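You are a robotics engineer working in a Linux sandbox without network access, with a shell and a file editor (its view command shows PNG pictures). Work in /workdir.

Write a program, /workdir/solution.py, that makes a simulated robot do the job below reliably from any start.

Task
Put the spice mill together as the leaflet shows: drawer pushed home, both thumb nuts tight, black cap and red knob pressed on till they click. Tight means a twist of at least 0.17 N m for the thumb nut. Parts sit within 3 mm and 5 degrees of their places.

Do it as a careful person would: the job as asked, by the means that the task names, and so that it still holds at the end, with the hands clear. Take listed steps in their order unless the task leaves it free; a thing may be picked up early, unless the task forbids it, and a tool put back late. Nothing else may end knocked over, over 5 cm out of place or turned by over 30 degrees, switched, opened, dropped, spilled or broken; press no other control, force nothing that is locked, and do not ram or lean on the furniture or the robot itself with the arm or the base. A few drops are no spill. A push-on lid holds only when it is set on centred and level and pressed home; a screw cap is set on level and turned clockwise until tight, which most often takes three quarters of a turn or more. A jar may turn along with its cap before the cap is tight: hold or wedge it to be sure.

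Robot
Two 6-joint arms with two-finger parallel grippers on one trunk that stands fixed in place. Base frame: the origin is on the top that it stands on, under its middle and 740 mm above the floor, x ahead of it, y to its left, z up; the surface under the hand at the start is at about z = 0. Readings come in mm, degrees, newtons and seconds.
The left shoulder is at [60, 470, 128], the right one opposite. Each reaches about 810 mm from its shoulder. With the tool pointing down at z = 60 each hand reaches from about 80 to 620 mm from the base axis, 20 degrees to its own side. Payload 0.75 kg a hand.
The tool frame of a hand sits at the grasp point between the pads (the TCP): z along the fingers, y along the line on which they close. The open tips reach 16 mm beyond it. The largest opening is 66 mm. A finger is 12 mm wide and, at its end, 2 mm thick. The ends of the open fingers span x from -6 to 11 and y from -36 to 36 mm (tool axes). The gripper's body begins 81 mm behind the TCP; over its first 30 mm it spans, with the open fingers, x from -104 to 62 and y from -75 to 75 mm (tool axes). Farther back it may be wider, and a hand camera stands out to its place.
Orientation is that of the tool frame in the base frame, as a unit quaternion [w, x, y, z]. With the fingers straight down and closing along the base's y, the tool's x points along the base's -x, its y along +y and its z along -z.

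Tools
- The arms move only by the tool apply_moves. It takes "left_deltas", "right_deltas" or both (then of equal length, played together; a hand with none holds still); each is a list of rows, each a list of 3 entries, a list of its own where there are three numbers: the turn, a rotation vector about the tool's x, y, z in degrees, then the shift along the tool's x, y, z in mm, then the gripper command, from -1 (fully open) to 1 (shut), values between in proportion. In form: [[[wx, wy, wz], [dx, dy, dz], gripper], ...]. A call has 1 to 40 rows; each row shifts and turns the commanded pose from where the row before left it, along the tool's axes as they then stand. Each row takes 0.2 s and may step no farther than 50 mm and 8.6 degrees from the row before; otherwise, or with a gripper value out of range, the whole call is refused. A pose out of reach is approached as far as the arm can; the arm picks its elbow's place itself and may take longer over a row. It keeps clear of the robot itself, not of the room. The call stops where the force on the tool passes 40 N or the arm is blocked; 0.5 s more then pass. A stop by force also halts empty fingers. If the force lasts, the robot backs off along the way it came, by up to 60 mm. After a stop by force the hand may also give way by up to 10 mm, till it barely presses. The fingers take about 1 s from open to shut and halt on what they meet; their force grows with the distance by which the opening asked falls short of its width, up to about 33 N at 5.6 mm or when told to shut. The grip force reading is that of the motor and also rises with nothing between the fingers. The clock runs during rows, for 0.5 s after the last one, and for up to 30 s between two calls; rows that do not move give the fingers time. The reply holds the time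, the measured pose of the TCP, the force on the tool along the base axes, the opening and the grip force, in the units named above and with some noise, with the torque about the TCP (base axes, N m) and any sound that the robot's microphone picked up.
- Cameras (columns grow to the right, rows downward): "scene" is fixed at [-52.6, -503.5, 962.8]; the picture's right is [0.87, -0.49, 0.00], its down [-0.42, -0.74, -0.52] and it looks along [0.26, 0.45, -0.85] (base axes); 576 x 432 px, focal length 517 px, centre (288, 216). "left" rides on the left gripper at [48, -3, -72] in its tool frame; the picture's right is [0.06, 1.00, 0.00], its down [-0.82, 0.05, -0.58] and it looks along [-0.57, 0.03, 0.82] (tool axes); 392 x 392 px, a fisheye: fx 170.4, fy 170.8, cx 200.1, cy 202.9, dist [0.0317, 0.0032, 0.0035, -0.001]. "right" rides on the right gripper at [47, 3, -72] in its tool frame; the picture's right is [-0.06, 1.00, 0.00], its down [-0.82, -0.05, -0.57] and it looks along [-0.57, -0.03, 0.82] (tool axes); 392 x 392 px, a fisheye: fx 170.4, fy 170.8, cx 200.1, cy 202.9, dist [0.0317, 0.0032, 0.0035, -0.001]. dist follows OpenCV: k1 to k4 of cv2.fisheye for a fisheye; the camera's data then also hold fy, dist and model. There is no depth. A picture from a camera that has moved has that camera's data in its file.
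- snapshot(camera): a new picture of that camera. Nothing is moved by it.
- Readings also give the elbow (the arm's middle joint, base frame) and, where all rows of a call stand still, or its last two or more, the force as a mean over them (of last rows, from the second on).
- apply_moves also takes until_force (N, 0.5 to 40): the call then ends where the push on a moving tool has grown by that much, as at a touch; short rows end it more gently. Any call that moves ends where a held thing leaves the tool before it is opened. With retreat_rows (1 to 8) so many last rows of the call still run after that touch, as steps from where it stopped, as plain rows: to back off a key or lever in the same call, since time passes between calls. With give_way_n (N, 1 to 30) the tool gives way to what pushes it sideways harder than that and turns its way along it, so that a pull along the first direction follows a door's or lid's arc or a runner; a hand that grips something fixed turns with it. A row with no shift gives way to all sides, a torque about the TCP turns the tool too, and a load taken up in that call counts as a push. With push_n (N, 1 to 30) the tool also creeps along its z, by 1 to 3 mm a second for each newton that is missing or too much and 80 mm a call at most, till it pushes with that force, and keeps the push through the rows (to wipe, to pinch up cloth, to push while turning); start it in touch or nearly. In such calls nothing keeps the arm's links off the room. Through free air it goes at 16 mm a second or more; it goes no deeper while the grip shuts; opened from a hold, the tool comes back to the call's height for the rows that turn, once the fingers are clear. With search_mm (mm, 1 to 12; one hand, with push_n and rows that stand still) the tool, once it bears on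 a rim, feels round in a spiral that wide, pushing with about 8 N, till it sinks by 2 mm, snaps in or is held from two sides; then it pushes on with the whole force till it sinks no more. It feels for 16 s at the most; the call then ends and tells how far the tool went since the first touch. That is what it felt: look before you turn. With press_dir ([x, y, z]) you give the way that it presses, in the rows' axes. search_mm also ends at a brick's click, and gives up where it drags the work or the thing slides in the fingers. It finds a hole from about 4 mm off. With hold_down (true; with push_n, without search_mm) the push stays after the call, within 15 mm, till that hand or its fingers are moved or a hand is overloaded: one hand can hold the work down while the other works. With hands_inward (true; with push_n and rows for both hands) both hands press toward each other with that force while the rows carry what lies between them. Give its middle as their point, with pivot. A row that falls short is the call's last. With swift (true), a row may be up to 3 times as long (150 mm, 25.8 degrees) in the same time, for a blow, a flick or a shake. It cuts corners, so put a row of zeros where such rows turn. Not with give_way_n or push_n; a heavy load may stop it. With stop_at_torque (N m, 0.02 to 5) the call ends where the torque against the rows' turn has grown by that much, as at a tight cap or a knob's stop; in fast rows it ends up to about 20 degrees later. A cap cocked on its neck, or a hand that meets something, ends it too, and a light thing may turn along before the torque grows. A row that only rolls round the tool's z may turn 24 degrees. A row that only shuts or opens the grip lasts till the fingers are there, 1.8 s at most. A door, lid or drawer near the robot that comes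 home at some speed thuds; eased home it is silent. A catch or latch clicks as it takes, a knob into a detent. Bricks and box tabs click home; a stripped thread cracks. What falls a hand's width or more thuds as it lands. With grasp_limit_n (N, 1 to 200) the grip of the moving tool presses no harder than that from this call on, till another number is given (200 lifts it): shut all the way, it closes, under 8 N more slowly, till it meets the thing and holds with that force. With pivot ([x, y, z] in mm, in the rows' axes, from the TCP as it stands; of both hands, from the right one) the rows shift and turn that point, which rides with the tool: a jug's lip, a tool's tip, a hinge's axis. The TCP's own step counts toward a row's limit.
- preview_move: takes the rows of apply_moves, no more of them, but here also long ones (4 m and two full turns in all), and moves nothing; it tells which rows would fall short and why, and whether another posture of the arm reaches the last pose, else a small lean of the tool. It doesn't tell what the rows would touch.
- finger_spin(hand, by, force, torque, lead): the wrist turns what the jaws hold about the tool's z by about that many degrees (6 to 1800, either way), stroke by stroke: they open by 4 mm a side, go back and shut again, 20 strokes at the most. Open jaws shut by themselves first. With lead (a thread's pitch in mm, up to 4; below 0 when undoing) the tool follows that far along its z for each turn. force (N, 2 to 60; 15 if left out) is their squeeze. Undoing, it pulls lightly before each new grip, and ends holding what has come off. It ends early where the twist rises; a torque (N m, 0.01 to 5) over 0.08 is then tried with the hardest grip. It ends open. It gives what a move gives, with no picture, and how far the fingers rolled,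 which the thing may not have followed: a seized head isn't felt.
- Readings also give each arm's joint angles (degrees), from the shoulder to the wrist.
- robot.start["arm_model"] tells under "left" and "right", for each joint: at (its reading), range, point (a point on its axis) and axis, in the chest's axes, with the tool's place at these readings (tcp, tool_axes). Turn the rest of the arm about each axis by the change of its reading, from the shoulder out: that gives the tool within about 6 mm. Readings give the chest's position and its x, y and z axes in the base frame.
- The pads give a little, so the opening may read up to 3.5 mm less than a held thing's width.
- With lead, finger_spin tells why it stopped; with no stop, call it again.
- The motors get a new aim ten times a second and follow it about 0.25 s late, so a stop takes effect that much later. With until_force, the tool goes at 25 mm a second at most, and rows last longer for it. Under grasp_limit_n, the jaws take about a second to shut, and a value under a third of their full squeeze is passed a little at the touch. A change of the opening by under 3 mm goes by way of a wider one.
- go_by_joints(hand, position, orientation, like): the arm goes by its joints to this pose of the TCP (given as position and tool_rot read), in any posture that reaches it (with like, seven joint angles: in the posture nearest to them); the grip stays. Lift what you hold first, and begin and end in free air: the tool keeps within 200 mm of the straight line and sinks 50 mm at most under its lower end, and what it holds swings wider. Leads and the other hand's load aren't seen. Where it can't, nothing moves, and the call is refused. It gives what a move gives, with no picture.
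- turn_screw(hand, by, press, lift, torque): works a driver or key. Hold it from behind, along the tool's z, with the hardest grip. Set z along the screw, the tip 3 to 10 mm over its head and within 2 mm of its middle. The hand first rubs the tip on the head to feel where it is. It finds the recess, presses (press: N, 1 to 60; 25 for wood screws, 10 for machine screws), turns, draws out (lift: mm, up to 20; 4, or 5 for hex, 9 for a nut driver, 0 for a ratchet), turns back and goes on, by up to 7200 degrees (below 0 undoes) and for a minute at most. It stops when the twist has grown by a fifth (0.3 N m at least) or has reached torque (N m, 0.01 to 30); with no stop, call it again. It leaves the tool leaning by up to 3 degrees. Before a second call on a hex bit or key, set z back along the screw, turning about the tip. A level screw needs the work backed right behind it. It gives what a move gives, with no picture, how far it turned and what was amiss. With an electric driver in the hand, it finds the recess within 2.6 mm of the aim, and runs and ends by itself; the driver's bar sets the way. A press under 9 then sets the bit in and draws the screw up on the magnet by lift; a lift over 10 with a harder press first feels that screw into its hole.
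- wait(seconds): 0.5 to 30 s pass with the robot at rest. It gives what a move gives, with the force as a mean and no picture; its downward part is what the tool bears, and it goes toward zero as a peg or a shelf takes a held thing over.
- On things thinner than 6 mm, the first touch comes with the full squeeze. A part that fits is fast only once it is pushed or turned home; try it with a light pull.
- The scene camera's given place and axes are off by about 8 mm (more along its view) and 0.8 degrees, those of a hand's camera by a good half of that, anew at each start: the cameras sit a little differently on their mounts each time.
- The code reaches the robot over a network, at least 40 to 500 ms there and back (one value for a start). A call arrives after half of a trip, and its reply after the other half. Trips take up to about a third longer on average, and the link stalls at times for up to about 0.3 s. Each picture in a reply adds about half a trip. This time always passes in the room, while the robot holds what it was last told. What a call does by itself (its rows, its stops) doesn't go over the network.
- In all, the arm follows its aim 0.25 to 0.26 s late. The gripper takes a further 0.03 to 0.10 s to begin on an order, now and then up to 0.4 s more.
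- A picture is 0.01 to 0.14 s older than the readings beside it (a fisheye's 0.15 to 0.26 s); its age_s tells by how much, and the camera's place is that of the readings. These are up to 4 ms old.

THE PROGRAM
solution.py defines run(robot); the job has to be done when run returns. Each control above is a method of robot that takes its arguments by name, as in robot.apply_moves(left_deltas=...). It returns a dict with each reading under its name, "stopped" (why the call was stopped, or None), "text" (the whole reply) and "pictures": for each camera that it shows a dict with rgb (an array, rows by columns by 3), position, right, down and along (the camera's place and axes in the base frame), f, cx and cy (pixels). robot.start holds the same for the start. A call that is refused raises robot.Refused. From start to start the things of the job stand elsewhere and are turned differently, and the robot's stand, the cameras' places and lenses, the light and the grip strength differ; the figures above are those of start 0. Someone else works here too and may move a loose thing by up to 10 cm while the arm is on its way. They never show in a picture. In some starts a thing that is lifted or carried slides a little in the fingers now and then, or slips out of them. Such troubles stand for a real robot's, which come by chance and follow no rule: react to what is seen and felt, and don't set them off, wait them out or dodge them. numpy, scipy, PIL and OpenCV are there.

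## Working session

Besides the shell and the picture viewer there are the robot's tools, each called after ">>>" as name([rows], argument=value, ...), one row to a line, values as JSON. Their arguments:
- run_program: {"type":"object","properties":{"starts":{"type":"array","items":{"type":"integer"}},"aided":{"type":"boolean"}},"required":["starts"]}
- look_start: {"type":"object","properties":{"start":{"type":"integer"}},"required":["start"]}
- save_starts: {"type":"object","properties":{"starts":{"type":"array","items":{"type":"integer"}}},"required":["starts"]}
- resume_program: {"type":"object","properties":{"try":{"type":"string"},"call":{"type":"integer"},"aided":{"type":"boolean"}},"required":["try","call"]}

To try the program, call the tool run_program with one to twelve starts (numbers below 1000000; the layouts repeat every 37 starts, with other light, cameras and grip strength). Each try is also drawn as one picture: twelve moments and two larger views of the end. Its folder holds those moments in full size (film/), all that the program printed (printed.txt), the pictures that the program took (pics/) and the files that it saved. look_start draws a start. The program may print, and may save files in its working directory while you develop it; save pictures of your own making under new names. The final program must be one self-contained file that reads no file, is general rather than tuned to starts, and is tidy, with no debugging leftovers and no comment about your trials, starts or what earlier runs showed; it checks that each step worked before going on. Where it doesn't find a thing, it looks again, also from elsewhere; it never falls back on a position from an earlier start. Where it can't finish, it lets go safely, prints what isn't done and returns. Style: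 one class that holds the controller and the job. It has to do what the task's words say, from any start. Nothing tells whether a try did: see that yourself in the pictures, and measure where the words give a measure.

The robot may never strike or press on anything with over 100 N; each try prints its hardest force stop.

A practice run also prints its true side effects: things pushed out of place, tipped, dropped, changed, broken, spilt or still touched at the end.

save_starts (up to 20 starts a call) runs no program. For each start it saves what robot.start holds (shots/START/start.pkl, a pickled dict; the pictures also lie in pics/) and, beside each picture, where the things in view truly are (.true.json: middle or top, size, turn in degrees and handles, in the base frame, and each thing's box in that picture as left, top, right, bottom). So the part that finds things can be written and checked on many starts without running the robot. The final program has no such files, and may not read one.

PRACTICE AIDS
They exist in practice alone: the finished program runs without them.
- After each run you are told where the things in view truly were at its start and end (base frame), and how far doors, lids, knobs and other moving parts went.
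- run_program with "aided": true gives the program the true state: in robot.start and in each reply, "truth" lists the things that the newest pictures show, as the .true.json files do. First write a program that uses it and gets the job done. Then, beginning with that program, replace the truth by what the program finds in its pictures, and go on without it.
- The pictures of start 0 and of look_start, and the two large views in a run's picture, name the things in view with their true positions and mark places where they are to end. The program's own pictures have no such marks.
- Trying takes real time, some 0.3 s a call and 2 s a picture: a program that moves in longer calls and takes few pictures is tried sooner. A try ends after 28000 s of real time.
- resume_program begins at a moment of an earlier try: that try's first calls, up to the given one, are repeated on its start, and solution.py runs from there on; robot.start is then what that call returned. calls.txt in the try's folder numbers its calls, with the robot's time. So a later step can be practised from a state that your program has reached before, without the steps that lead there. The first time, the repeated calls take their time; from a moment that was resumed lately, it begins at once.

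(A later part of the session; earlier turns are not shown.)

```bash
cd /workdir && cat src/l_fit.py src/m_screw.py src/n_drawer.py src/p_job.py
```

```text
    # ------------------------------------------------------------ fitting parts on

    def measure(self, arm, part, goal, slack=2.0):
        """Looks where the held part is; gives its pose against a goal in the mill's frame."""
        view = self.look(arm)
        if part.form is SPINDLE:
            a = self.fit_slide(view, part)
            if a < 0.045 and part.holder is not None:
                raise Trouble('the spindle has shifted in the fingers')
        else:
            a = self.fit_held(view, part, slack / 2)
        b = self.fit_mill(view, slack)
        miss = inv(self.fixtures['mill'].place @ goal) @ self.tool_at(arm) @ part.held
        self.note('measure', (a, b, miss[:3, 3], rotvec(miss)), part)
        return miss

    def align(self, arm, part, goal, within, onward=-Z, point=0 * Z):
        """Brings a point of the held part in line with a goal in the mill's frame, by eye."""
        mill = self.fixtures['mill']
        for _ in range(3):
            self.reach(arm, mill.place @ goal @ inv(part.held), mill.place[:3, :3] @ onward, 1.2,
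                       apply(part.held, point))
            miss = self.measure(arm, part, goal)
            if norm(np.cross(apply(miss, point) - point, onward)) < within and norm(rotvec(miss)) < 1.8:
                return

    def press(self, arm, force, steps=(pose(),) * 2, **options):
        """Pushes straight down."""
        reply = self.send(arm, steps, push_n=force,
                          press_dir=(-self.tool_at(arm)[2, :3]).tolist(), **options)
        self.relax(arm)
        return reply

    def lower(self, arm, part, goal):
        mill, goal = self.fixtures['mill'], goal @ shift(z=part.rest)
        for _ in range(3):
            self.go_on(arm, mill.place @ goal @ shift(z=-3) @ inv(part.held),
                       until_force=min(7 + 1.5 * norm(arm.force), 38))
            if self.measure(arm, part, goal)[2, 3] < 3:
                return
            self.press(arm, 8, search_mm=3)
            if self.measure(arm, part, goal)[2, 3] < 3:
                return
        raise Trouble('the %s does not go down' % part.name)

    def bring(self, arm, part, goal):
        mill = self.fixtures['mill']
        if part.form is SPINDLE and part.holder is None:
            self.park(arm)
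            a = self.fit_held(self.look(arm), part, 3.0)
            self.note('parked', a, part)
        self.travel(arm, mill.place @ goal @ shift(z=part.stops[0] + 14) @ inv(part.held))
        self.measure(arm, part, goal, 5)
        for stop in part.stops:
            self.align(arm, part, goal @ shift(z=stop + 3), 0.6 if part.width < 30 else 0.9)

    def fit_seated(self, view, part, goal, reach):
        """Measures how a part sits near its goal on the mill; says whether it is seen there."""
        part.sits, part.seated = goal, True
        self.fit_mill(view, 3)
        mill, out = self.fixtures['mill'].place, way_out(part)
        back, item = inv(view.camera) @ mill, (view, part.form, self.covers(view.camera, [part]))
        found = max((fit_edges([item], lambda x: [back @ nudge(goal, x)],
                               np.r_[1 + 0.5 * reach * np.abs(out), 1.5, 1.5, 5], (2, 1.5, 1.2, 1.2),
                               np.r_[way * out, 0, 0, 0]) for way in range(0, reach + 1, 3)),
                    key=lambda fit: fit.score - 0.006 * min(abs(fit.x[:3] @ out), 6))
        part.sits = nudge(goal, found.x)
        self.move_mill(mill)
        self.note('inspect', (found.score, found.x), part)
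        return found.score > {'spindle': 0.125, 'thumb nut': 0.2}.get(part.name, 0.15)

    def inspect(self, view, part, goal, most=np.inf, reach=6):
        """How far a part stands out of its seat; if it is not seen, or seems to stand out by
        more than most, it is also looked at from elsewhere."""
        top, seen = apply(self.fixtures['mill'].place @ goal, part.form.high * Z), []
        for looks_left in (2, 1, 0):
            if self.fit_seated(view, part, goal, reach):
                seen.append((part.sits - part.seat)[:3, 3] @ way_out(part))
            if seen and (seen[-1] < most or len(seen) == 2 or not looks_left):
                return min(seen)
            if looks_left:
                view = self.peer(top, 60, view)
        part.seated, part.lost = False, True
        raise Trouble('the %s is not on the mill' % part.name)

    def leave(self, arm, part, goal, most=np.inf):
        """Lets go of a part on the mill and looks at it from above."""
        self.release(arm, part)
        part.sits, part.seated = goal, True
        self.lift(arm)
        return self.inspect(self.look(arm), part, goal, most)

    # ------------------------------------------------------------ working on what is in place

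    def stance_at(self, point, yaws, leans, opening, but, pads, sweep=0, back=None):
        """The arm and its pose in the mill's frame that put the pads best at a point of the mill.

        sweep is the roll that has to be free to either side; back is the way from the point to
        where the hand comes from, if that is not along the fingers.
        """
        mill = self.fixtures['mill'].place
        stances = [(yaw, lean) for lean in leans for yaw in yaws]
        tools = np.array([mill @ pose(point, hand_rotation(*stance)) @ shift(*-np.array(pads))
                          for stance in stances])
        backs = tools @ shift(z=-RUN_UP - 17) if back is None else pose(mill[:3, :3] @ back) @ tools
        options = []
        for arm in self.arms:
            costs = self.posture_costs(arm, tools, backs, opening, but)
            for row in np.flatnonzero(np.isfinite(costs)):
                q = self.joints_for(arm, tools[row])
                rolled = q + np.outer(np.linspace(-sweep, sweep, 9), np.eye(6)[5])
                if np.abs(rolled[:, 5]).max() < 170:
                    gap = self.clearance(arm, rolled, opening, but).min() if sweep else 9
                    cost = (costs[row] + norm(q - arm.q) / 150 + 0.5 * max(6 - gap, 0) ** 2
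                            + (sweep * stances[row][1] / 400) ** 2)
                    options.append((cost, arm, tools[row]))
        if not options:
            raise Trouble('no hand gets at the mill there')
        _, arm, tool = min(options, key=lambda option: option[0])
        self.note('stance', (_, arm.name, (inv(mill) @ tool)[:3, 2], (inv(mill) @ tool)[:3, 0]))
        return arm, inv(mill) @ tool

    def straddle(self, arm, stance, opening):
        """Brings the open fingers down to a stance in the mill's frame, checking by eye."""
        mill = self.fixtures['mill']
        self.take_turn(arm)
        self.set_opening(arm, opening)
        self.travel(arm, mill.place @ stance @ shift(z=-RUN_UP - 17))
        self.fit_mill(self.look(arm), 5)
        for _ in range(3):
            self.reach(arm, mill.place @ stance @ shift(z=-17), (mill.place @ stance)[:3, 2], 1.0)
            self.fit_mill(self.look(arm), 2)
            miss = (inv(self.tool_at(arm)) @ mill.place @ stance)[:3, 3]
            self.note('straddle', miss)
            if norm(miss[:2]) < 1.2:
                break
        self.close_in(arm, mill.place @ stance)

    def roll(self, arm, opening, degrees, most, **options):
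        """Sets the fingers, then turns the last joint alone."""
        count = int(np.ceil(abs(degrees) / most + 1e-6))
        reply = self.send(arm, [opening] + [turn(Z * degrees / count)] * count, **options)
        arm.aim = arm.q if reply['stopped'] else arm.aim + degrees * np.eye(6)[5]
        return reply

    def wind_back(self, arm, stance, degrees):
        """Turns the open fingers to so far before a stance, and undoes the hand's drift from it."""
        goal = self.line_to(arm, self.fixtures['mill'].place @ stance)[-1] - degrees * np.eye(6)[5]
        self.roll(arm, NUT_GAP, goal[5] - arm.q[5], 24)
        for share in (0.6, 0.8, 0.8):
            drift = (self.tool_at(arm) - self.tool_at(arm, goal))[:3, 3]
            if norm(drift) > 2.7:
                self.follow(arm, [arm.q + share * (goal - arm.q)], 8)
                self.note('   recentre', (drift, (self.tool_at(arm) - self.tool_at(arm, goal))[:3, 3]))

    def stroke(self, arm, stance, degrees, most, **options):
        """Turns a nut by one stroke; says whether it was in the fingers, and whether it resisted."""
        self.wind_back(arm, stance, degrees / 2)
        reply = self.roll(arm, 0, degrees, most, **options)
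        self.note('stroke', (degrees, bool(reply['stopped']), arm.width, (inv(self.fixtures['mill'].place @ stance) @ self.tool_at(arm))[:3, 3]))
        return abs(arm.width - self.part(NUT).width) < 3, bool(reply['stopped'])

    def nut_height(self, arm, stance, nut):
        """Opens the fingers round a nut, and looks how high it stands over its seat."""
        self.relax(arm)
        self.wind_back(arm, stance, 0)
        if not self.fit_seated(self.look(arm), nut, nut.seat, 6):
            self.lift(arm)
            self.inspect(self.look(arm), nut, nut.seat)
            raise Trouble('the fingers came off the %s' % nut.name)
        return (nut.sits - nut.seat)[2, 3]

    def run_down(self, arm, stance, nut):
        """Spins a nut down its stud with long strokes and a light grip."""
        for count in range(32):
            held, stopped = self.stroke(arm, stance, STROKE, 22, stop_at_torque=0.12, grasp_limit_n=12)
            if stopped or not held or count > 17 or count % 8 == 0:
                if self.nut_height(arm, stance, nut) < (1.8 if stopped or not held else 0.6):
                    return
        raise Trouble('the %s does not run down' % nut.name)

    def tighten(self, arm, stance, nut):
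        """Turns a nut with short strokes and the hardest grip, till it has resisted three times
        or has had more turns than its thread has left."""
        stops = strokes = 0
        for _ in range(24):
            held, stopped = self.stroke(arm, stance, 48, 3, stop_at_torque=0.25, grasp_limit_n=200)
            stops, strokes = stops + (held and stopped), strokes + held
            if stopped or not held:
                self.nut_height(arm, stance, nut)
            if stops == 3 or strokes == 18:
                return
        raise Trouble('the fingers do not stay on the %s' % nut.name)

    def screw_down(self, nut):
        arm, stance = self.stance_at(apply(nut.seat, 12 * Z), range(0, 360, 10), range(0, 17, 2),
                                     NUT_GAP, [nut], (1.5, 0, 10.5), STROKE / 2)
        self.straddle(arm, stance, NUT_GAP)
        self.run_down(arm, stance, nut)
        self.tighten(arm, stance, nut)
        self.relax(arm)
        self.set_opening(arm, NUT_GAP)
        self.glide(arm, self.tool_at(arm) @ shift(z=-30), 10)
        if self.inspect(self.look(arm), nut, nut.seat, 1.8) > 1.8:
            raise Trouble('the %s does not get tight' % nut.name)

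    def pinch(self, point, yaws, opening, but, twist=0):
        """Shuts the fingers round a point of the mill, which centres and squares what is there.

        They may then twist that round the spindle. Gives its width.
        """
        arm, stance = self.stance_at(point, yaws, LEANS, opening, but, (PAD_X, 0, PAD_Z))
        self.straddle(arm, stance, opening)
        self.set_opening(arm, 0)
        width = arm.width
        self.note('pinched', (arm.width, arm.force))
        if twist:
            self.glide(arm, self.fixtures['mill'].place @ turn(Z * twist) @ stance, 8)
            self.relax(arm)
        self.set_opening(arm, opening)
        self.glide(arm, self.tool_at(arm) @ shift(z=-30), 10)
        return width

    def square_spindle(self):
        """Turns the spindle till the fingers lie flat on its square, in line with the mill."""
        for twist in (0, 30, 0, 30, 0):
            width = self.pinch(SPINDLE_SQUARE, range(-twist, 360 - twist, 90), 22,
                               [self.part(SPINDLE)], twist)
            if twist == 0 and width < 5.4:
                return

    # ------------------------------------------------------------ the drawer

    def clear_the_way(self, part):
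        """Moves a part aside if it lies where the drawer has to pass."""
        self.put_aside()
        if part.lost:
            self.look_for(part)
        x, y, z = apply(inv(self.fixtures['mill'].place) @ part.place, part.form.points).T
        if np.any((np.abs(x) < 35) & (y > -190) & (y < -50) & (z > 16)):
            move = self.relay_move(part)
            if np.isfinite(move.cost):
                self.pick(move.arm, part, move.grasp)
                self.set_down(move.arm, part, move.goal)

    def slide_in(self, drawer):
        """Slides the drawer into its slot, nose first, as far as the fingers have room."""
        arm, goal = self.fetch(drawer)
        mill = self.fixtures['mill']
        entry = drawer.seat @ shift(0, -DRAWER_ENTRY, 0.8) @ turn(-2 * X, DRAWER_NOSE)
        self.travel(arm, mill.place @ shift(0, -14, 36) @ entry @ inv(drawer.held))
        self.measure(arm, drawer, entry, 5)
        self.align(arm, drawer, entry, 1.0, DOWN_AND_IN, DRAWER_NOSE)
        for step in (shift(y=17) @ entry @ turn(X, DRAWER_NOSE), goal @ shift(z=0.8)):
            for _ in range(2):
                self.go_on(arm, mill.place @ step @ inv(drawer.held))
                short = -self.measure(arm, drawer, step, 4)[1, 3]
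                if short < 6:
                    break
            else:
                break
        if step[1, 3] - short < entry[1, 3] + 10:
            for back in (3, 10):
                self.relax(arm)
                self.glide(arm, mill.place @ shift(y=-back) @ entry @ inv(drawer.held), 8)
            raise Trouble('the drawer does not go into its slot')
        self.leave(arm, drawer, shift(y=step[1, 3] - short - goal[1, 3]) @ goal)

    def drawer_gap(self, drawer):
        """Looks how far the drawer stands out."""
        knob = apply(self.fixtures['mill'].place @ drawer.seat, DRAWER_KNOB)
        return self.inspect(self.peer(knob, 75), drawer, drawer.seat, reach=84)

    def push_stance(self, drawer, gap):
        """The arm and the stance that push the drawer in farthest, and the gap that is left."""
        for left in range(0, max(int(gap) - 8, 1), 12):
            with suppress(Trouble):
                return *self.stance_at(apply(drawer.seat, DRAWER_KNOB - (left + 5) * Y),
                                       range(0, 181, 15), LEANS, 0, [drawer], (PAD_X, 0, 6),
                                       back=(left - gap - 14) * Y), left
        raise Trouble('no hand gets at the drawer')

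    def push_home(self, drawer):
        """Pushes on the drawer's knob with the shut fingers."""
        mill, gap, beyond = self.fixtures['mill'], (drawer.seat - drawer.sits)[1, 3], 3
        for _ in range(5):
            arm, stance, left = self.push_stance(drawer, gap)
            start = shift(y=left - gap - 9) @ stance
            self.take_turn(arm)
            self.set_opening(arm, 45)
            self.travel(arm, mill.place @ shift(0, -12, 34) @ start)
            self.fit_mill(self.look(arm), 5)
            self.set_opening(arm, 0)
            self.reach(arm, mill.place @ start, mill.place[:3, :3] @ DOWN_AND_IN, 1.2)
            self.go_on(arm, mill.place @ shift(y=beyond * (left == 0)) @ stance)
            self.note('pushed', ((inv(mill.place @ stance) @ self.tool_at(arm))[:3, 3], arm.force))
            self.relax(arm)
            self.glide(arm, mill.place @ shift(0, -16, 16) @ stance, 10)
            drawer.sits = drawer.seat @ shift(y=-left)
            gap, beyond = self.drawer_gap(drawer), beyond + 3 * (left == 0)
            if gap < 2 and left == 0:
                return
        raise Trouble('the drawer does not go home')

    # ------------------------------------------------------------ the job

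    def push_till_click(self, arm, forces):
        for force in forces:
            if not self.clicked:
                self.press(arm, force, [pose()] * 12)

    def set_on(self, part):
        """Puts a part on the mill from above; the knob and the cap are pressed till they click."""
        arm, goal = self.fetch(part)
        self.bring(arm, part, goal)
        self.clicked = False
        self.lower(arm, part, goal)
        if part.form is KNOB or part.form is CAP:
            self.push_till_click(arm, (9, 15, 22))
            part.done = self.clicked
        proud = self.leave(arm, part, goal, part.rest + 4.5)
        if part.form is NUT and proud < -0.5:
            part.seated, part.place = False, part.place @ part.flips[0]
            raise Trouble('the %s is upside down and slides down its stud' % part.name)
        if proud > part.rest + 4.5:
            part.seated = False
            raise Trouble('the %s does not sit right' % part.name)

    def press_home(self, part):
        """Presses on top of a part with the shut fingers till it clicks."""
        top = apply(part.sits, part.form.high * Z)
        arm, stance = self.stance_at(top + 2 * Z, range(0, 360, 30), (0, 10, 20), 0, [part],
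                                     (PAD_X, 0, TIP))
        self.clicked = False
        self.straddle(arm, stance, 0)
        self.push_till_click(arm, (12, 20, 30))
        self.lift(arm)
        if not self.clicked:
            raise Trouble('the %s does not click' % part.name)

    def square_crank(self):
        """Turns the crank back to its mark by its knob, if it has moved off."""
        crank, knob = self.part(CRANK), self.part(KNOB)
        crank.done = False
        for _ in range(3):
            view = self.peer(apply(self.fixtures['mill'].place @ crank.sits, 35 * X), 70)
            self.inspect(view, crank, turn(Z * heading(crank.sits[:3, 0])) @ crank.seat)
            yaw = heading(crank.sits[:3, 0])
            knob.sits = turn(Z * yaw) @ shift(*KNOB_SEAT)
            self.move_mill(self.fixtures['mill'].place)
            if abs(yaw) < 2:
                crank.done = True
                return
            opening = min(40 + 2.5 * abs(yaw), 66)
            self.pinch(KNOB_SEAT + knob.grip, (0, 180), opening, [knob])
            crank.sits, knob.sits = turn(-Z * yaw) @ crank.sits, turn(-Z * yaw) @ knob.sits
        raise Trouble('the crank does not stay at its mark')

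    def install(self, part):
        """Does the leaflet's step for a part, or what is left of it."""
        form = part.form
        if form is CRANK and not part.seated and len(self.free_arms()) == 2:
            self.square_spindle()
        if form is KNOB:
            part.seat = turn(Z * heading(self.part(CRANK).sits[:3, 0])) @ shift(*KNOB_SEAT)
        if not part.seated:
            (self.slide_in if form is DRAWER else self.set_on)(part)
        if form is DRAWER:
            self.push_home(part)
        elif form is NUT:
            self.screw_down(part)
        elif (form is KNOB or form is CAP) and not part.done:
            self.press_home(part)
        part.done = True

    def check_drawer(self):
        drawer = self.part(DRAWER)
        drawer.done = False
        if self.drawer_gap(drawer) > 2.5:
            self.push_home(drawer)
        drawer.done = True

    def put_aside(self):
        """Sets down what the hands hold."""
        for arm in self.arms:
            if arm.holding is not None:
                move = self.aside_move(arm, arm.holding, inv(arm.holding.held))
                if np.isinf(move.cost):
                    raise Trouble('there is no room for the %s' % arm.holding.name)
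                self.take_turn(arm)
                self.set_down(arm, arm.holding, move.goal)

    def raise_hands(self):
        """Opens the fingers where they are shut on something fixed, and lifts hands that are low."""
        for arm in self.arms:
            if self.tool_at(arm)[2, 3] < 225:
                self.relax(arm)
                if arm.holding is None and arm.grip == 1:
                    self.set_opening(arm, min(arm.width + 9, 66))
                self.lift(arm, 45)

    def withdraw(self):
        self.mill_lost = False
        self.raise_hands()
        self.put_aside()
        for arm in sorted(self.arms, key=lambda arm: arm.side * self.tool_at(arm)[1, 3]):
            self.park(arm)

    def recover(self, regrip):
        """Gets the hands clear after a trouble, and finds the mill if it has been moved."""
        held = [arm.holding for arm in self.arms if arm.holding is not None]
        for part in held:
            part.holder = None
        self.raise_hands()
        if self.mill_lost:
            self.find_mill()
        if regrip and not any(part.form is SPINDLE for part in held):
            self.put_aside()

    def persist(self, step, *things):
        """Does a step, and tries it again from where a trouble has left things."""
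        for attempt in range(ATTEMPTS):
            self.whim = 0.5 * attempt
            for arm in self.arms:
                arm.reluctance = self.random.uniform(0, max(attempt - 1, 0))
            try:
                if attempt:
                    self.recover(attempt % 3 == 0)
                return step(*things)
            except Trouble as trouble:
                self.note('TROUBLE', str(trouble))
                if attempt == ATTEMPTS - 1:
                    raise

    def prepare_table(self):
        self.persist(self.survey)
        self.persist(self.find_parts)
        self.views = []
        self.share_out_nuts()
        for part in self.parts[1:]:
            self.persist(self.clear_the_way, part)

    def build(self):
        for part in self.parts:
            if not part.done:
                self.persist(self.install, part)
        self.persist(self.square_crank)
        self.persist(self.check_drawer)

    def run(self):
        try:
            self.prepare_table()
            self.build()
        except Trouble as trouble:
            print('Stopped, because %s.' % trouble)
        try:
            self.persist(self.withdraw)
        except Trouble as trouble:
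            print('The hands are not clear, because %s.' % trouble)
        undone = [part.name for part in self.parts if not part.done]
        print('Not done: %s.' % ', '.join(undone) if undone else 'The spice mill is put together.')


def run(robot):
    MillAssembler(robot).run()
```

```bash
cd /workdir && cat src/a_geom.py src/g_move.py
```

```text
"""Puts the spice mill together in the order of its leaflet.

Lengths are in mm and angles in degrees; a pose is a 4 x 4 matrix. The parts are
found by fitting the edges of their models to the hand cameras' pictures.
"""
from contextlib import suppress
from types import SimpleNamespace as Record

import cv2
import numpy as np
from scipy.optimize import least_squares
from scipy.spatial import cKDTree
from scipy.spatial.transform import Rotation

X, Y, Z = np.eye(3)
norm = np.linalg.norm


# ---------------------------------------------------------------- geometry

def unit(v):
    return v / np.maximum(norm(v, axis=-1, keepdims=True), 1e-9)


def rot(vector):
    vector = np.radians(np.asarray(vector, float))
    if vector.ndim == 1:
        return cv2.Rodrigues(vector)[0]
    return Rotation.from_rotvec(vector).as_matrix()


def rotvec(matrix):
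    return np.degrees(Rotation.from_matrix(matrix[..., :3, :3]).as_rotvec())


def pose(position=(0, 0, 0), rotation=np.eye(3)):
    out = np.zeros(np.shape(position)[:-1] + (4, 4))
    out[..., :3, :3], out[..., :3, 3], out[..., 3, 3] = rotation, position, 1
    return out


def shift(x=0.0, y=0.0, z=0.0):
    return pose((x, y, z))


def turn(vector, about=(0, 0, 0)):
    rotation = rot(vector)
    return pose(about - rotation @ about, rotation)


def inv(frame):
    back = np.swapaxes(frame[..., :3, :3], -1, -2)
    return pose(-(back @ frame[..., :3, 3:])[..., 0], back)


def apply(frame, points):
    """Points of a frame in the outer frame; a stack of frames gives a stack of results."""
    origin = frame[:3, 3] if frame.ndim == 2 else frame[:, None, :3, 3]
    return np.asarray(points, float) @ np.swapaxes(frame[..., :3, :3], -1, -2) + origin


def nudge(frame, step, about=(0, 0, 0)):
    """Shifts by step[:3] and turns by step[3:] round a point of the frame, in outer axes."""
    return shift(*step[:3]) @ turn(step[3:], apply(frame, about)) @ frame


def angle(a, b):
    return float(np.degrees(np.arccos(np.clip(unit(a) @ unit(b), -1, 1))))


def swing(a, b):
    """The shortest rotation vector that takes direction a to direction b."""
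    return unit(np.cross(a, b)) * angle(a, b)


def heading(v):
    return float(np.degrees(np.arctan2(v[1], v[0])))


def wrap(degrees, period=360.0):
    return (degrees + period / 2) % period - period / 2


def hand_rotation(yaw, lean=0.0):
    """Fingers down; the hand camera looks toward yaw, and the fingers lean that way."""
    return rot(Z * yaw) @ rot(-Y * lean) @ np.diag([-1.0, 1.0, -1.0])


def between(a, b, share):
    return pose(a[:3, 3] + share * (b - a)[:3, 3],
                rot(share * rotvec(b[:3, :3] @ a[:3, :3].T)) @ a[:3, :3])


def tilt_of(frame):
    return angle(frame[:3, 2], Z)


# ---------------------------------------------------------------- the controller

TAKE_UP = np.array([0.8, 1.2, 0.9, 0.7, 0.7, 0.6])
RUN_UP = 14.0
GROUND_STEP = 3.0
GROUND = np.stack(np.meshgrid(np.arange(40, 620, GROUND_STEP), np.arange(-560, 570, GROUND_STEP),
                              [0.0], indexing='ij'), -1)[:, :, 0]
APPROACH = 45.0
LEANS = (0, 10, 20, 30, 40, -10, -20, -30)
STEEP_LEANS = LEANS + (45, 50, -40, -45, -50)
DRAWER_ENTRY, DRAWER_LEFT_OUT = 94.5, 49.0
DOWN_AND_IN = np.array([0, 0.6, -0.8])
NUT_GAP, STROKE = 32.0, 120.0
ATTEMPTS = 8
PARK = (290, 480, 270, 0, 0)
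SURVEY = ((310, 430, 0, 0), (440, 420, 0, 0), (430, 260, -15, 5), (310, 250, -20, 0),
          (190, 270, -70, 0), (210, 80, -75, 10), (400, 110, 0, 10), (340, 130, -45, 30))


class Trouble(Exception):
    """A step did not work out; its message says why."""


class MillAssembler:
    """Drives both arms, keeps track of the things on the table and builds the mill."""

    def __init__(self, robot):
        self.robot = robot
        self.clicked = self.mill_lost = False
        self.whim = 0.0
        self.arms = [self.new_arm('left', 1), self.new_arm('right', -1)]
        self.fixtures = {'unsurveyed': Record(form=UNSURVEYED, place=pose())}
        self.parts = part_list()
        self.views = []
        self.random = np.random.default_rng(0)

    def new_arm(self, name, side):
        start = self.robot.start
        arm = Record(name=name, side=side, shoulder=np.array([60.0, 470.0 * side, 128.0]),
                     mirror=np.array([-side, 1, 1, -side, 1, -side]), offsets=np.zeros(6),
                     base=pose(), grip=-1.0, holding=None, sense=np.ones(6), reluctance=0.0)
        self.read(arm, start)
        arm.aim = arm.q + self.sag(arm, arm.q)
        picture = start['pictures'][name]
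        axes = Rotation.from_matrix(np.array([picture[k] for k in ('right', 'down', 'along')]).T)
        arm.mount = (inv(arm_chain(arm.shoulder, arm.q)[2])
                     @ pose(picture['position'], axes.as_matrix()))
        return arm

    def part(self, form):
        return next(part for part in self.parts if part.form is form)

    def free_arms(self):
        return [arm for arm in self.arms if arm.holding is None]

    # ------------------------------------------------------------ readings and kinematics

    def read(self, arm, reply):
        arm.q = np.delete(reply[arm.name + '_joint angles'], 2) * arm.mirror
        w, x, y, z = reply[arm.name + '_tool_rot']
        tool = pose(reply[arm.name + '_position'], Rotation.from_quat([x, y, z, w]).as_matrix())
        q = solve_arm(arm.shoulder, tool)
        if q is not None and np.abs(q - arm.q).max() < 1:
            arm.q = (arm.q + q) / 2
        arm.width = reply[arm.name + '_width']
        arm.force = np.array(reply[arm.name + '_wrist_force'])
        arm.torque = np.array(reply[arm.name + '_wrist_torque'])
        self.clicked |= any(word in str(reply.get('heard')) for word in ('snap', 'click'))
        part = arm.holding
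        if part is not None and arm.grip == 1 and arm.width < max(part.width - 8, 2):
            part.place, part.lost, part.holder = self.tool_at(arm) @ part.held, True, None
            arm.aim, arm.holding = arm.q, None
            raise Trouble('the %s slipped out of the fingers' % part.name)

    @staticmethod
    def sag(arm, q):
        """How far the joints' aims lie from the joints when they bear the arm's weight."""
        elbow, wrist, tool = arm_chain(np.zeros(3), q)
        elbow, wrist, tip = (np.hypot(p[..., 0], p[..., 1]) for p in (elbow, wrist, tool[..., 3]))
        weight = 0.6 * wrist + 0.4 * tip
        return np.stack([0 * tip, 0.2 - 0.003 * weight, -0.15 - 0.0009 * (weight - elbow), 0 * tip,
                         -0.002 * (tip - wrist), 0 * tip], -1)

    @staticmethod
    def friction(sag):
        """How far an aim has to lead a joint before it slides; that grows with its load."""
        return np.array([0.16, 0.2, 0.12, 0.18, 0.2, 0.08]) + np.abs(sag) * (0, 0.5, 0.65, 0, 0, 0)

    @staticmethod
    def tool_at(arm, q=None):
        """Where the tool truly is, as far as the calibration knows."""
        return arm.base @ arm_chain(arm.shoulder, (arm.q if q is None else q) + arm.offsets)[2]

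    @staticmethod
    def joints_for(arm, tool, spare=0.0):
        """Joint readings that put the tool there, or None; spare keeps off the limits."""
        q = solve_arm(arm.shoulder, inv(arm.base) @ tool)
        if q is None:
            return None
        q = q - arm.offsets
        return q if np.all((q > JOINT_LOW + spare) & (q < JOINT_HIGH - spare)) else None

    # ------------------------------------------------------------ keeping clear

    def obstacles(self, arm, but=()):
        things = list(self.fixtures.values()) + self.parts
        found = [(thing.form, thing.place) for thing in things
                 if thing.place is not None and not any(thing is other for other in but)]
        return found + [(POLE, pose()), (ARM_BASE, shift(*arm.shoulder[:2]))]

    def clearance(self, arm, q, width, but=(), load=None):
        """For each row of joints, the least gap between the arm with its load and the room."""
        elbow, wrist, tool = arm_chain(arm.shoulder, q + arm.offsets)
        balls = hand_balls(width)
        if load is not None:
            balls = np.vstack([balls, np.c_[load, np.zeros(len(load))]])
        forearm = np.stack([wrist + (elbow - wrist) * k for k in (0.2, 0.4, 0.6)], 1)
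        centres = apply(arm.base, np.concatenate([apply(tool, balls[:, :3]), forearm], 1))
        radii = np.r_[balls[:, 3], 40, 40, 40]
        gaps = np.minimum(centres[..., 2] - radii, 40)
        for form, place in self.obstacles(arm, but):
            near = norm(centres - apply(place, form.middle), axis=-1) - radii < form.reach + 40
            if near.any():
                gap = -depth_in_shape(form, apply(inv(place), centres[near]))
                gaps[near] = np.minimum(gaps[near], gap - radii[np.nonzero(near)[1]])
        return gaps.min(1)

    def route(self, arm, goal):
        """Joint waypoints to the goal that keep well clear of everything, or None."""
        part = arm.holding
        load = None if part is None else apply(part.held, part.form.points[::4])
        ends = np.array([arm.q, goal])
        end_tips = self.tool_at(arm, ends)[:, :3, 3]
        end_gaps = self.clearance(arm, ends, arm.width, [part], load)

        def clear(way, room):
            path = self.in_steps(way, 2.0)
            tips = self.tool_at(arm, path)[:, None, :3, 3]
            away = norm((tips - end_tips) * (1, 1, 0.2), axis=2)
            need = end_gaps - 33 / room + room / 110 * away
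            gaps = self.clearance(arm, path, arm.width, [part], load)
            return np.all(gaps >= np.minimum(need.min(1), room))

        for room in (22, 9):
            if clear(ends, room):
                return [goal]
            outs, ins = ([way for way in self.ways_out(arm, q) if clear(way, room)] for q in ends)
            ways = [out + back[::-1] for out in outs for back in ins]
            ways.sort(key=lambda way: norm(np.diff(way, axis=0)[:, :3], axis=1).sum())
            for way in ways[:250] + ways[250::1 + len(ways) // 250]:
                if clear(way, room):
                    return way[1:]
        return None

    def ways_out(self, arm, q):
        """Ways up and aside from a posture, as joint waypoints."""
        tool = self.tool_at(arm, q)
        out = (tool[:3, 3] - arm.shoulder) * (1, 1, 0)
        inward = 360 * unit(out) - out
        offsets = [pull * inward + rise * Z for pull in (0, 0.4, 0.9) for rise in (40, 90, 150, 220)]
        offsets += [rot(Z * yaw) @ way for yaw in range(0, 360, 45)
                    for way in ((70, 0, 5), (70, 0, 60), (110, 0, 170))]
        yield [q]
        for offset in offsets:
            way = [self.joints_for(arm, shift(*offset * k) @ tool) for k in (0.25, 0.6, 1)]
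            if not any(point is None for point in way):
                yield [q] + way
        for first in (q, self.joints_for(arm, tool @ shift(z=-35))):
            for lift in (10, 20, 35) if first is not None else ():
                yield [q, first, first - lift * np.eye(6)[1]]

    @staticmethod
    def in_steps(way, most):
        legs = [np.linspace(a, b, 2 + int(np.abs(b - a).max() / most))[1:]
                for a, b in zip(way, way[1:])]
        return np.vstack([way[0]] + legs)

    # ------------------------------------------------------------ moving

    def send(self, arm, steps, **options):
        """Plays steps of the commanded pose; a number among them sets the fingers' opening."""
        rows = []
        for step in steps:
            if np.isscalar(step):
                arm.grip, step = float(np.clip(1 - step / 33, -1, 1)), pose()
            rows.append([rotvec(step).tolist(), step[:3, 3].tolist(), arm.grip])
        for first in range(0, len(rows), 40):
            reply = self.robot.apply_moves(**{arm.name + '_deltas': rows[first:first + 40]},
                                           **options)
            self.read(arm, reply)
            if reply['stopped']:
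                break
        return reply

    def steps_along(self, arm, way, stride):
        """Steps that take the joints along these waypoints, aiming ahead of their friction."""
        path = self.in_steps(way, 1.0)
        sags = self.sag(arm, path)
        lag, aims = arm.aim - path[0] - sags[0], [arm.aim]
        for q, move, sag in zip(path[1:], np.diff(path, axis=0), sags[1:]):
            taken_up = np.sign(move) * np.maximum(self.friction(sag), np.sign(move) * lag)
            lag = lag + (taken_up - lag) * np.minimum(1, np.abs(move) / 0.08)
            aims.append(q + sag + lag)
        aims = self.in_steps(aims, 0.5)
        poses = arm_chain(arm.shoulder, aims)[2]
        steps = inv(poses[:-1]) @ poses[1:]
        cost = np.cumsum(np.r_[0, np.maximum(norm(steps[:, :3, 3], axis=1) / stride,
                                             norm(rotvec(steps), axis=1) / 8.0) + 1e-9])
        marks = np.linspace(0, cost[-1], int(np.ceil(cost[-1])) + 1)
        poses = arm_chain(arm.shoulder, np.array([np.interp(marks, cost, a) for a in aims.T]).T)[2]
        arm.aim = aims[-1]
        return list(inv(poses[:-1]) @ poses[1:])

    def follow(self, arm, way, stride=44.0, **options):
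        """Goes along joint waypoints; a joint that slid then has its aim one friction ahead."""
        way = [arm.q] + list(way)
        path = self.in_steps(way, 1.0)
        reply = self.send(arm, self.steps_along(arm, way, stride) + [pose()], **options)
        sag, before = self.sag(arm, arm.q), path[max(0, len(path) - 8)]
        friction, sense = self.friction(sag), np.sign(path[-1] - before)
        lead = np.where((arm.q - before) * sense > 0.12, sense * friction,
                        np.clip(arm.aim - arm.q - sag, -friction, friction))
        arm.aim = arm.q if reply['stopped'] else arm.q + sag + lead
        return reply

    def relax(self, arm):
        """Puts the aim where it just bears the arm's weight, so that nothing springs back."""
        arm.aim = arm.q + self.sag(arm, arm.q)
        tool = arm_chain(arm.shoulder, arm.aim)[2]
        x, y, z, w = Rotation.from_matrix(tool[:3, :3]).as_quat().tolist()
        with suppress(self.robot.Refused):
            self.read(arm, self.robot.go_by_joints(
                hand=arm.name, position=tool[:3, 3].tolist(), orientation=[w, x, y, z],
                like=np.insert(arm.aim * arm.mirror, 2, 0).tolist()))

    def travel(self, arm, tool):
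        goal = self.joints_for(arm, tool)
        way = None if goal is None else self.route(arm, goal)
        if way is None:
            raise Trouble('no clear way for the %s hand' % arm.name)
        if self.follow(arm, way)['stopped']:
            raise Trouble('the %s hand met something on its way' % arm.name)

    def line_to(self, arm, tool):
        here = self.tool_at(arm)
        count = 1 + int(norm((tool - here)[:3, 3]) / 8 + norm(rotvec(inv(here) @ tool)) / 4)
        way = [self.joints_for(arm, between(here, tool, (k + 1) / count)) for k in range(count)]
        if any(q is None for q in way):
            raise Trouble('the %s hand cannot reach there' % arm.name)
        return way

    def glide(self, arm, tool, stride=20.0, **options):
        return self.follow(arm, self.line_to(arm, tool), stride, **options)

    def reach(self, arm, tool, onward, within=0.7, point=(0, 0, 10)):
        """Comes to a pose with every joint turning the way it will when the hand goes onward.

        That takes up the joints' friction and play alike each time.
        """
        way = self.line_to(arm, shift(*-RUN_UP * onward) @ tool)
        goal = self.line_to(arm, tool)[-1]
        run = goal - way[-1]
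        arm.sense = np.where(np.abs(run) > 0.25, np.sign(run), arm.sense)
        way[-1] = goal - arm.sense * np.maximum(np.abs(run), TAKE_UP)
        for tries_left in (2, 1, 0):
            if self.follow(arm, way, 25)['stopped']:
                raise Trouble('the %s hand met something' % arm.name)
            way = way[-1:]
            if tries_left and np.any((goal - arm.q) * arm.sense < 0.25 * TAKE_UP):
                continue
            self.follow(arm, [0.45 * arm.q + 0.55 * goal], 8)
            self.go_on(arm, tool, 8)
            miss = apply(self.tool_at(arm), point) - apply(tool, point)
            self.note('   reach', miss)
            if norm(miss - 0.7 * (miss @ onward) * onward) < within:
                break

    def go_on(self, arm, tool, stride=5.0, **options):
        """Goes on from where reach ended, without turning a joint back by a little."""
        way = np.array(self.line_to(arm, tool))
        back = (way[-1] - arm.q) * arm.sense
        held = (back < 0) & (back > -0.15)
        way[:, held] = arm.q[held]
        return self.follow(arm, way, stride, **options)

    def close_in(self, arm, tool):
        """Brings the open fingers the last bit of their way, and lets the arm rest there."""
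        for _ in range(3):
            self.go_on(arm, tool)
            short = (inv(self.tool_at(arm)) @ tool)[:3, 3]
            self.note('close_in', short)
            if not 1.5 < short[2] < 8:
                break
        if short[2] > 3.5:
            raise Trouble('the fingers came down on something')
        self.relax(arm)

    def lift(self, arm, height=30):
        """Takes the hand straight up, else back along the fingers, else up from the shoulder."""
        way, here = [arm.q - height / 6 * np.eye(6)[1]], self.tool_at(arm)
        for tool in (here @ shift(z=-height), shift(z=height) @ here):
            with suppress(Trouble):
                way = self.line_to(arm, tool)
        self.follow(arm, way, 10)

    def stand(self, arm, x, y, z, yaw, lean):
        """Goes to a pose that is given for the left hand, mirrored for the right one."""
        self.travel(arm, pose((x, y * arm.side, z), hand_rotation(yaw * arm.side, lean)))

    def park(self, arm):
        x, y, z = PARK[:3]
        if norm(self.tool_at(arm)[:3, 3] - (x, y * arm.side, z)) > 40:
            self.stand(arm, *PARK)

    def take_turn(self, arm):
        """Gets the other arm out of this one's way."""
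        self.park(self.arms[arm is self.arms[0]])

    def set_opening(self, arm, width, **options):
        if abs(arm.grip - 1 + width / 33) > 0.01 or options:
            self.send(arm, [width], **options)

    def look(self, arm):
        """A view from the hand's camera, with the fingers masked."""
        view = prepare(self.robot.snapshot(camera=arm.name)['pictures'][arm.name])
        view.arm, view.q, view.width, view.sightings = arm, arm.q, arm.width, {}
        view.camera = self.tool_at(arm) @ arm.mount
        mask_fingers(view, arm.mount, arm.width)
        return view
```

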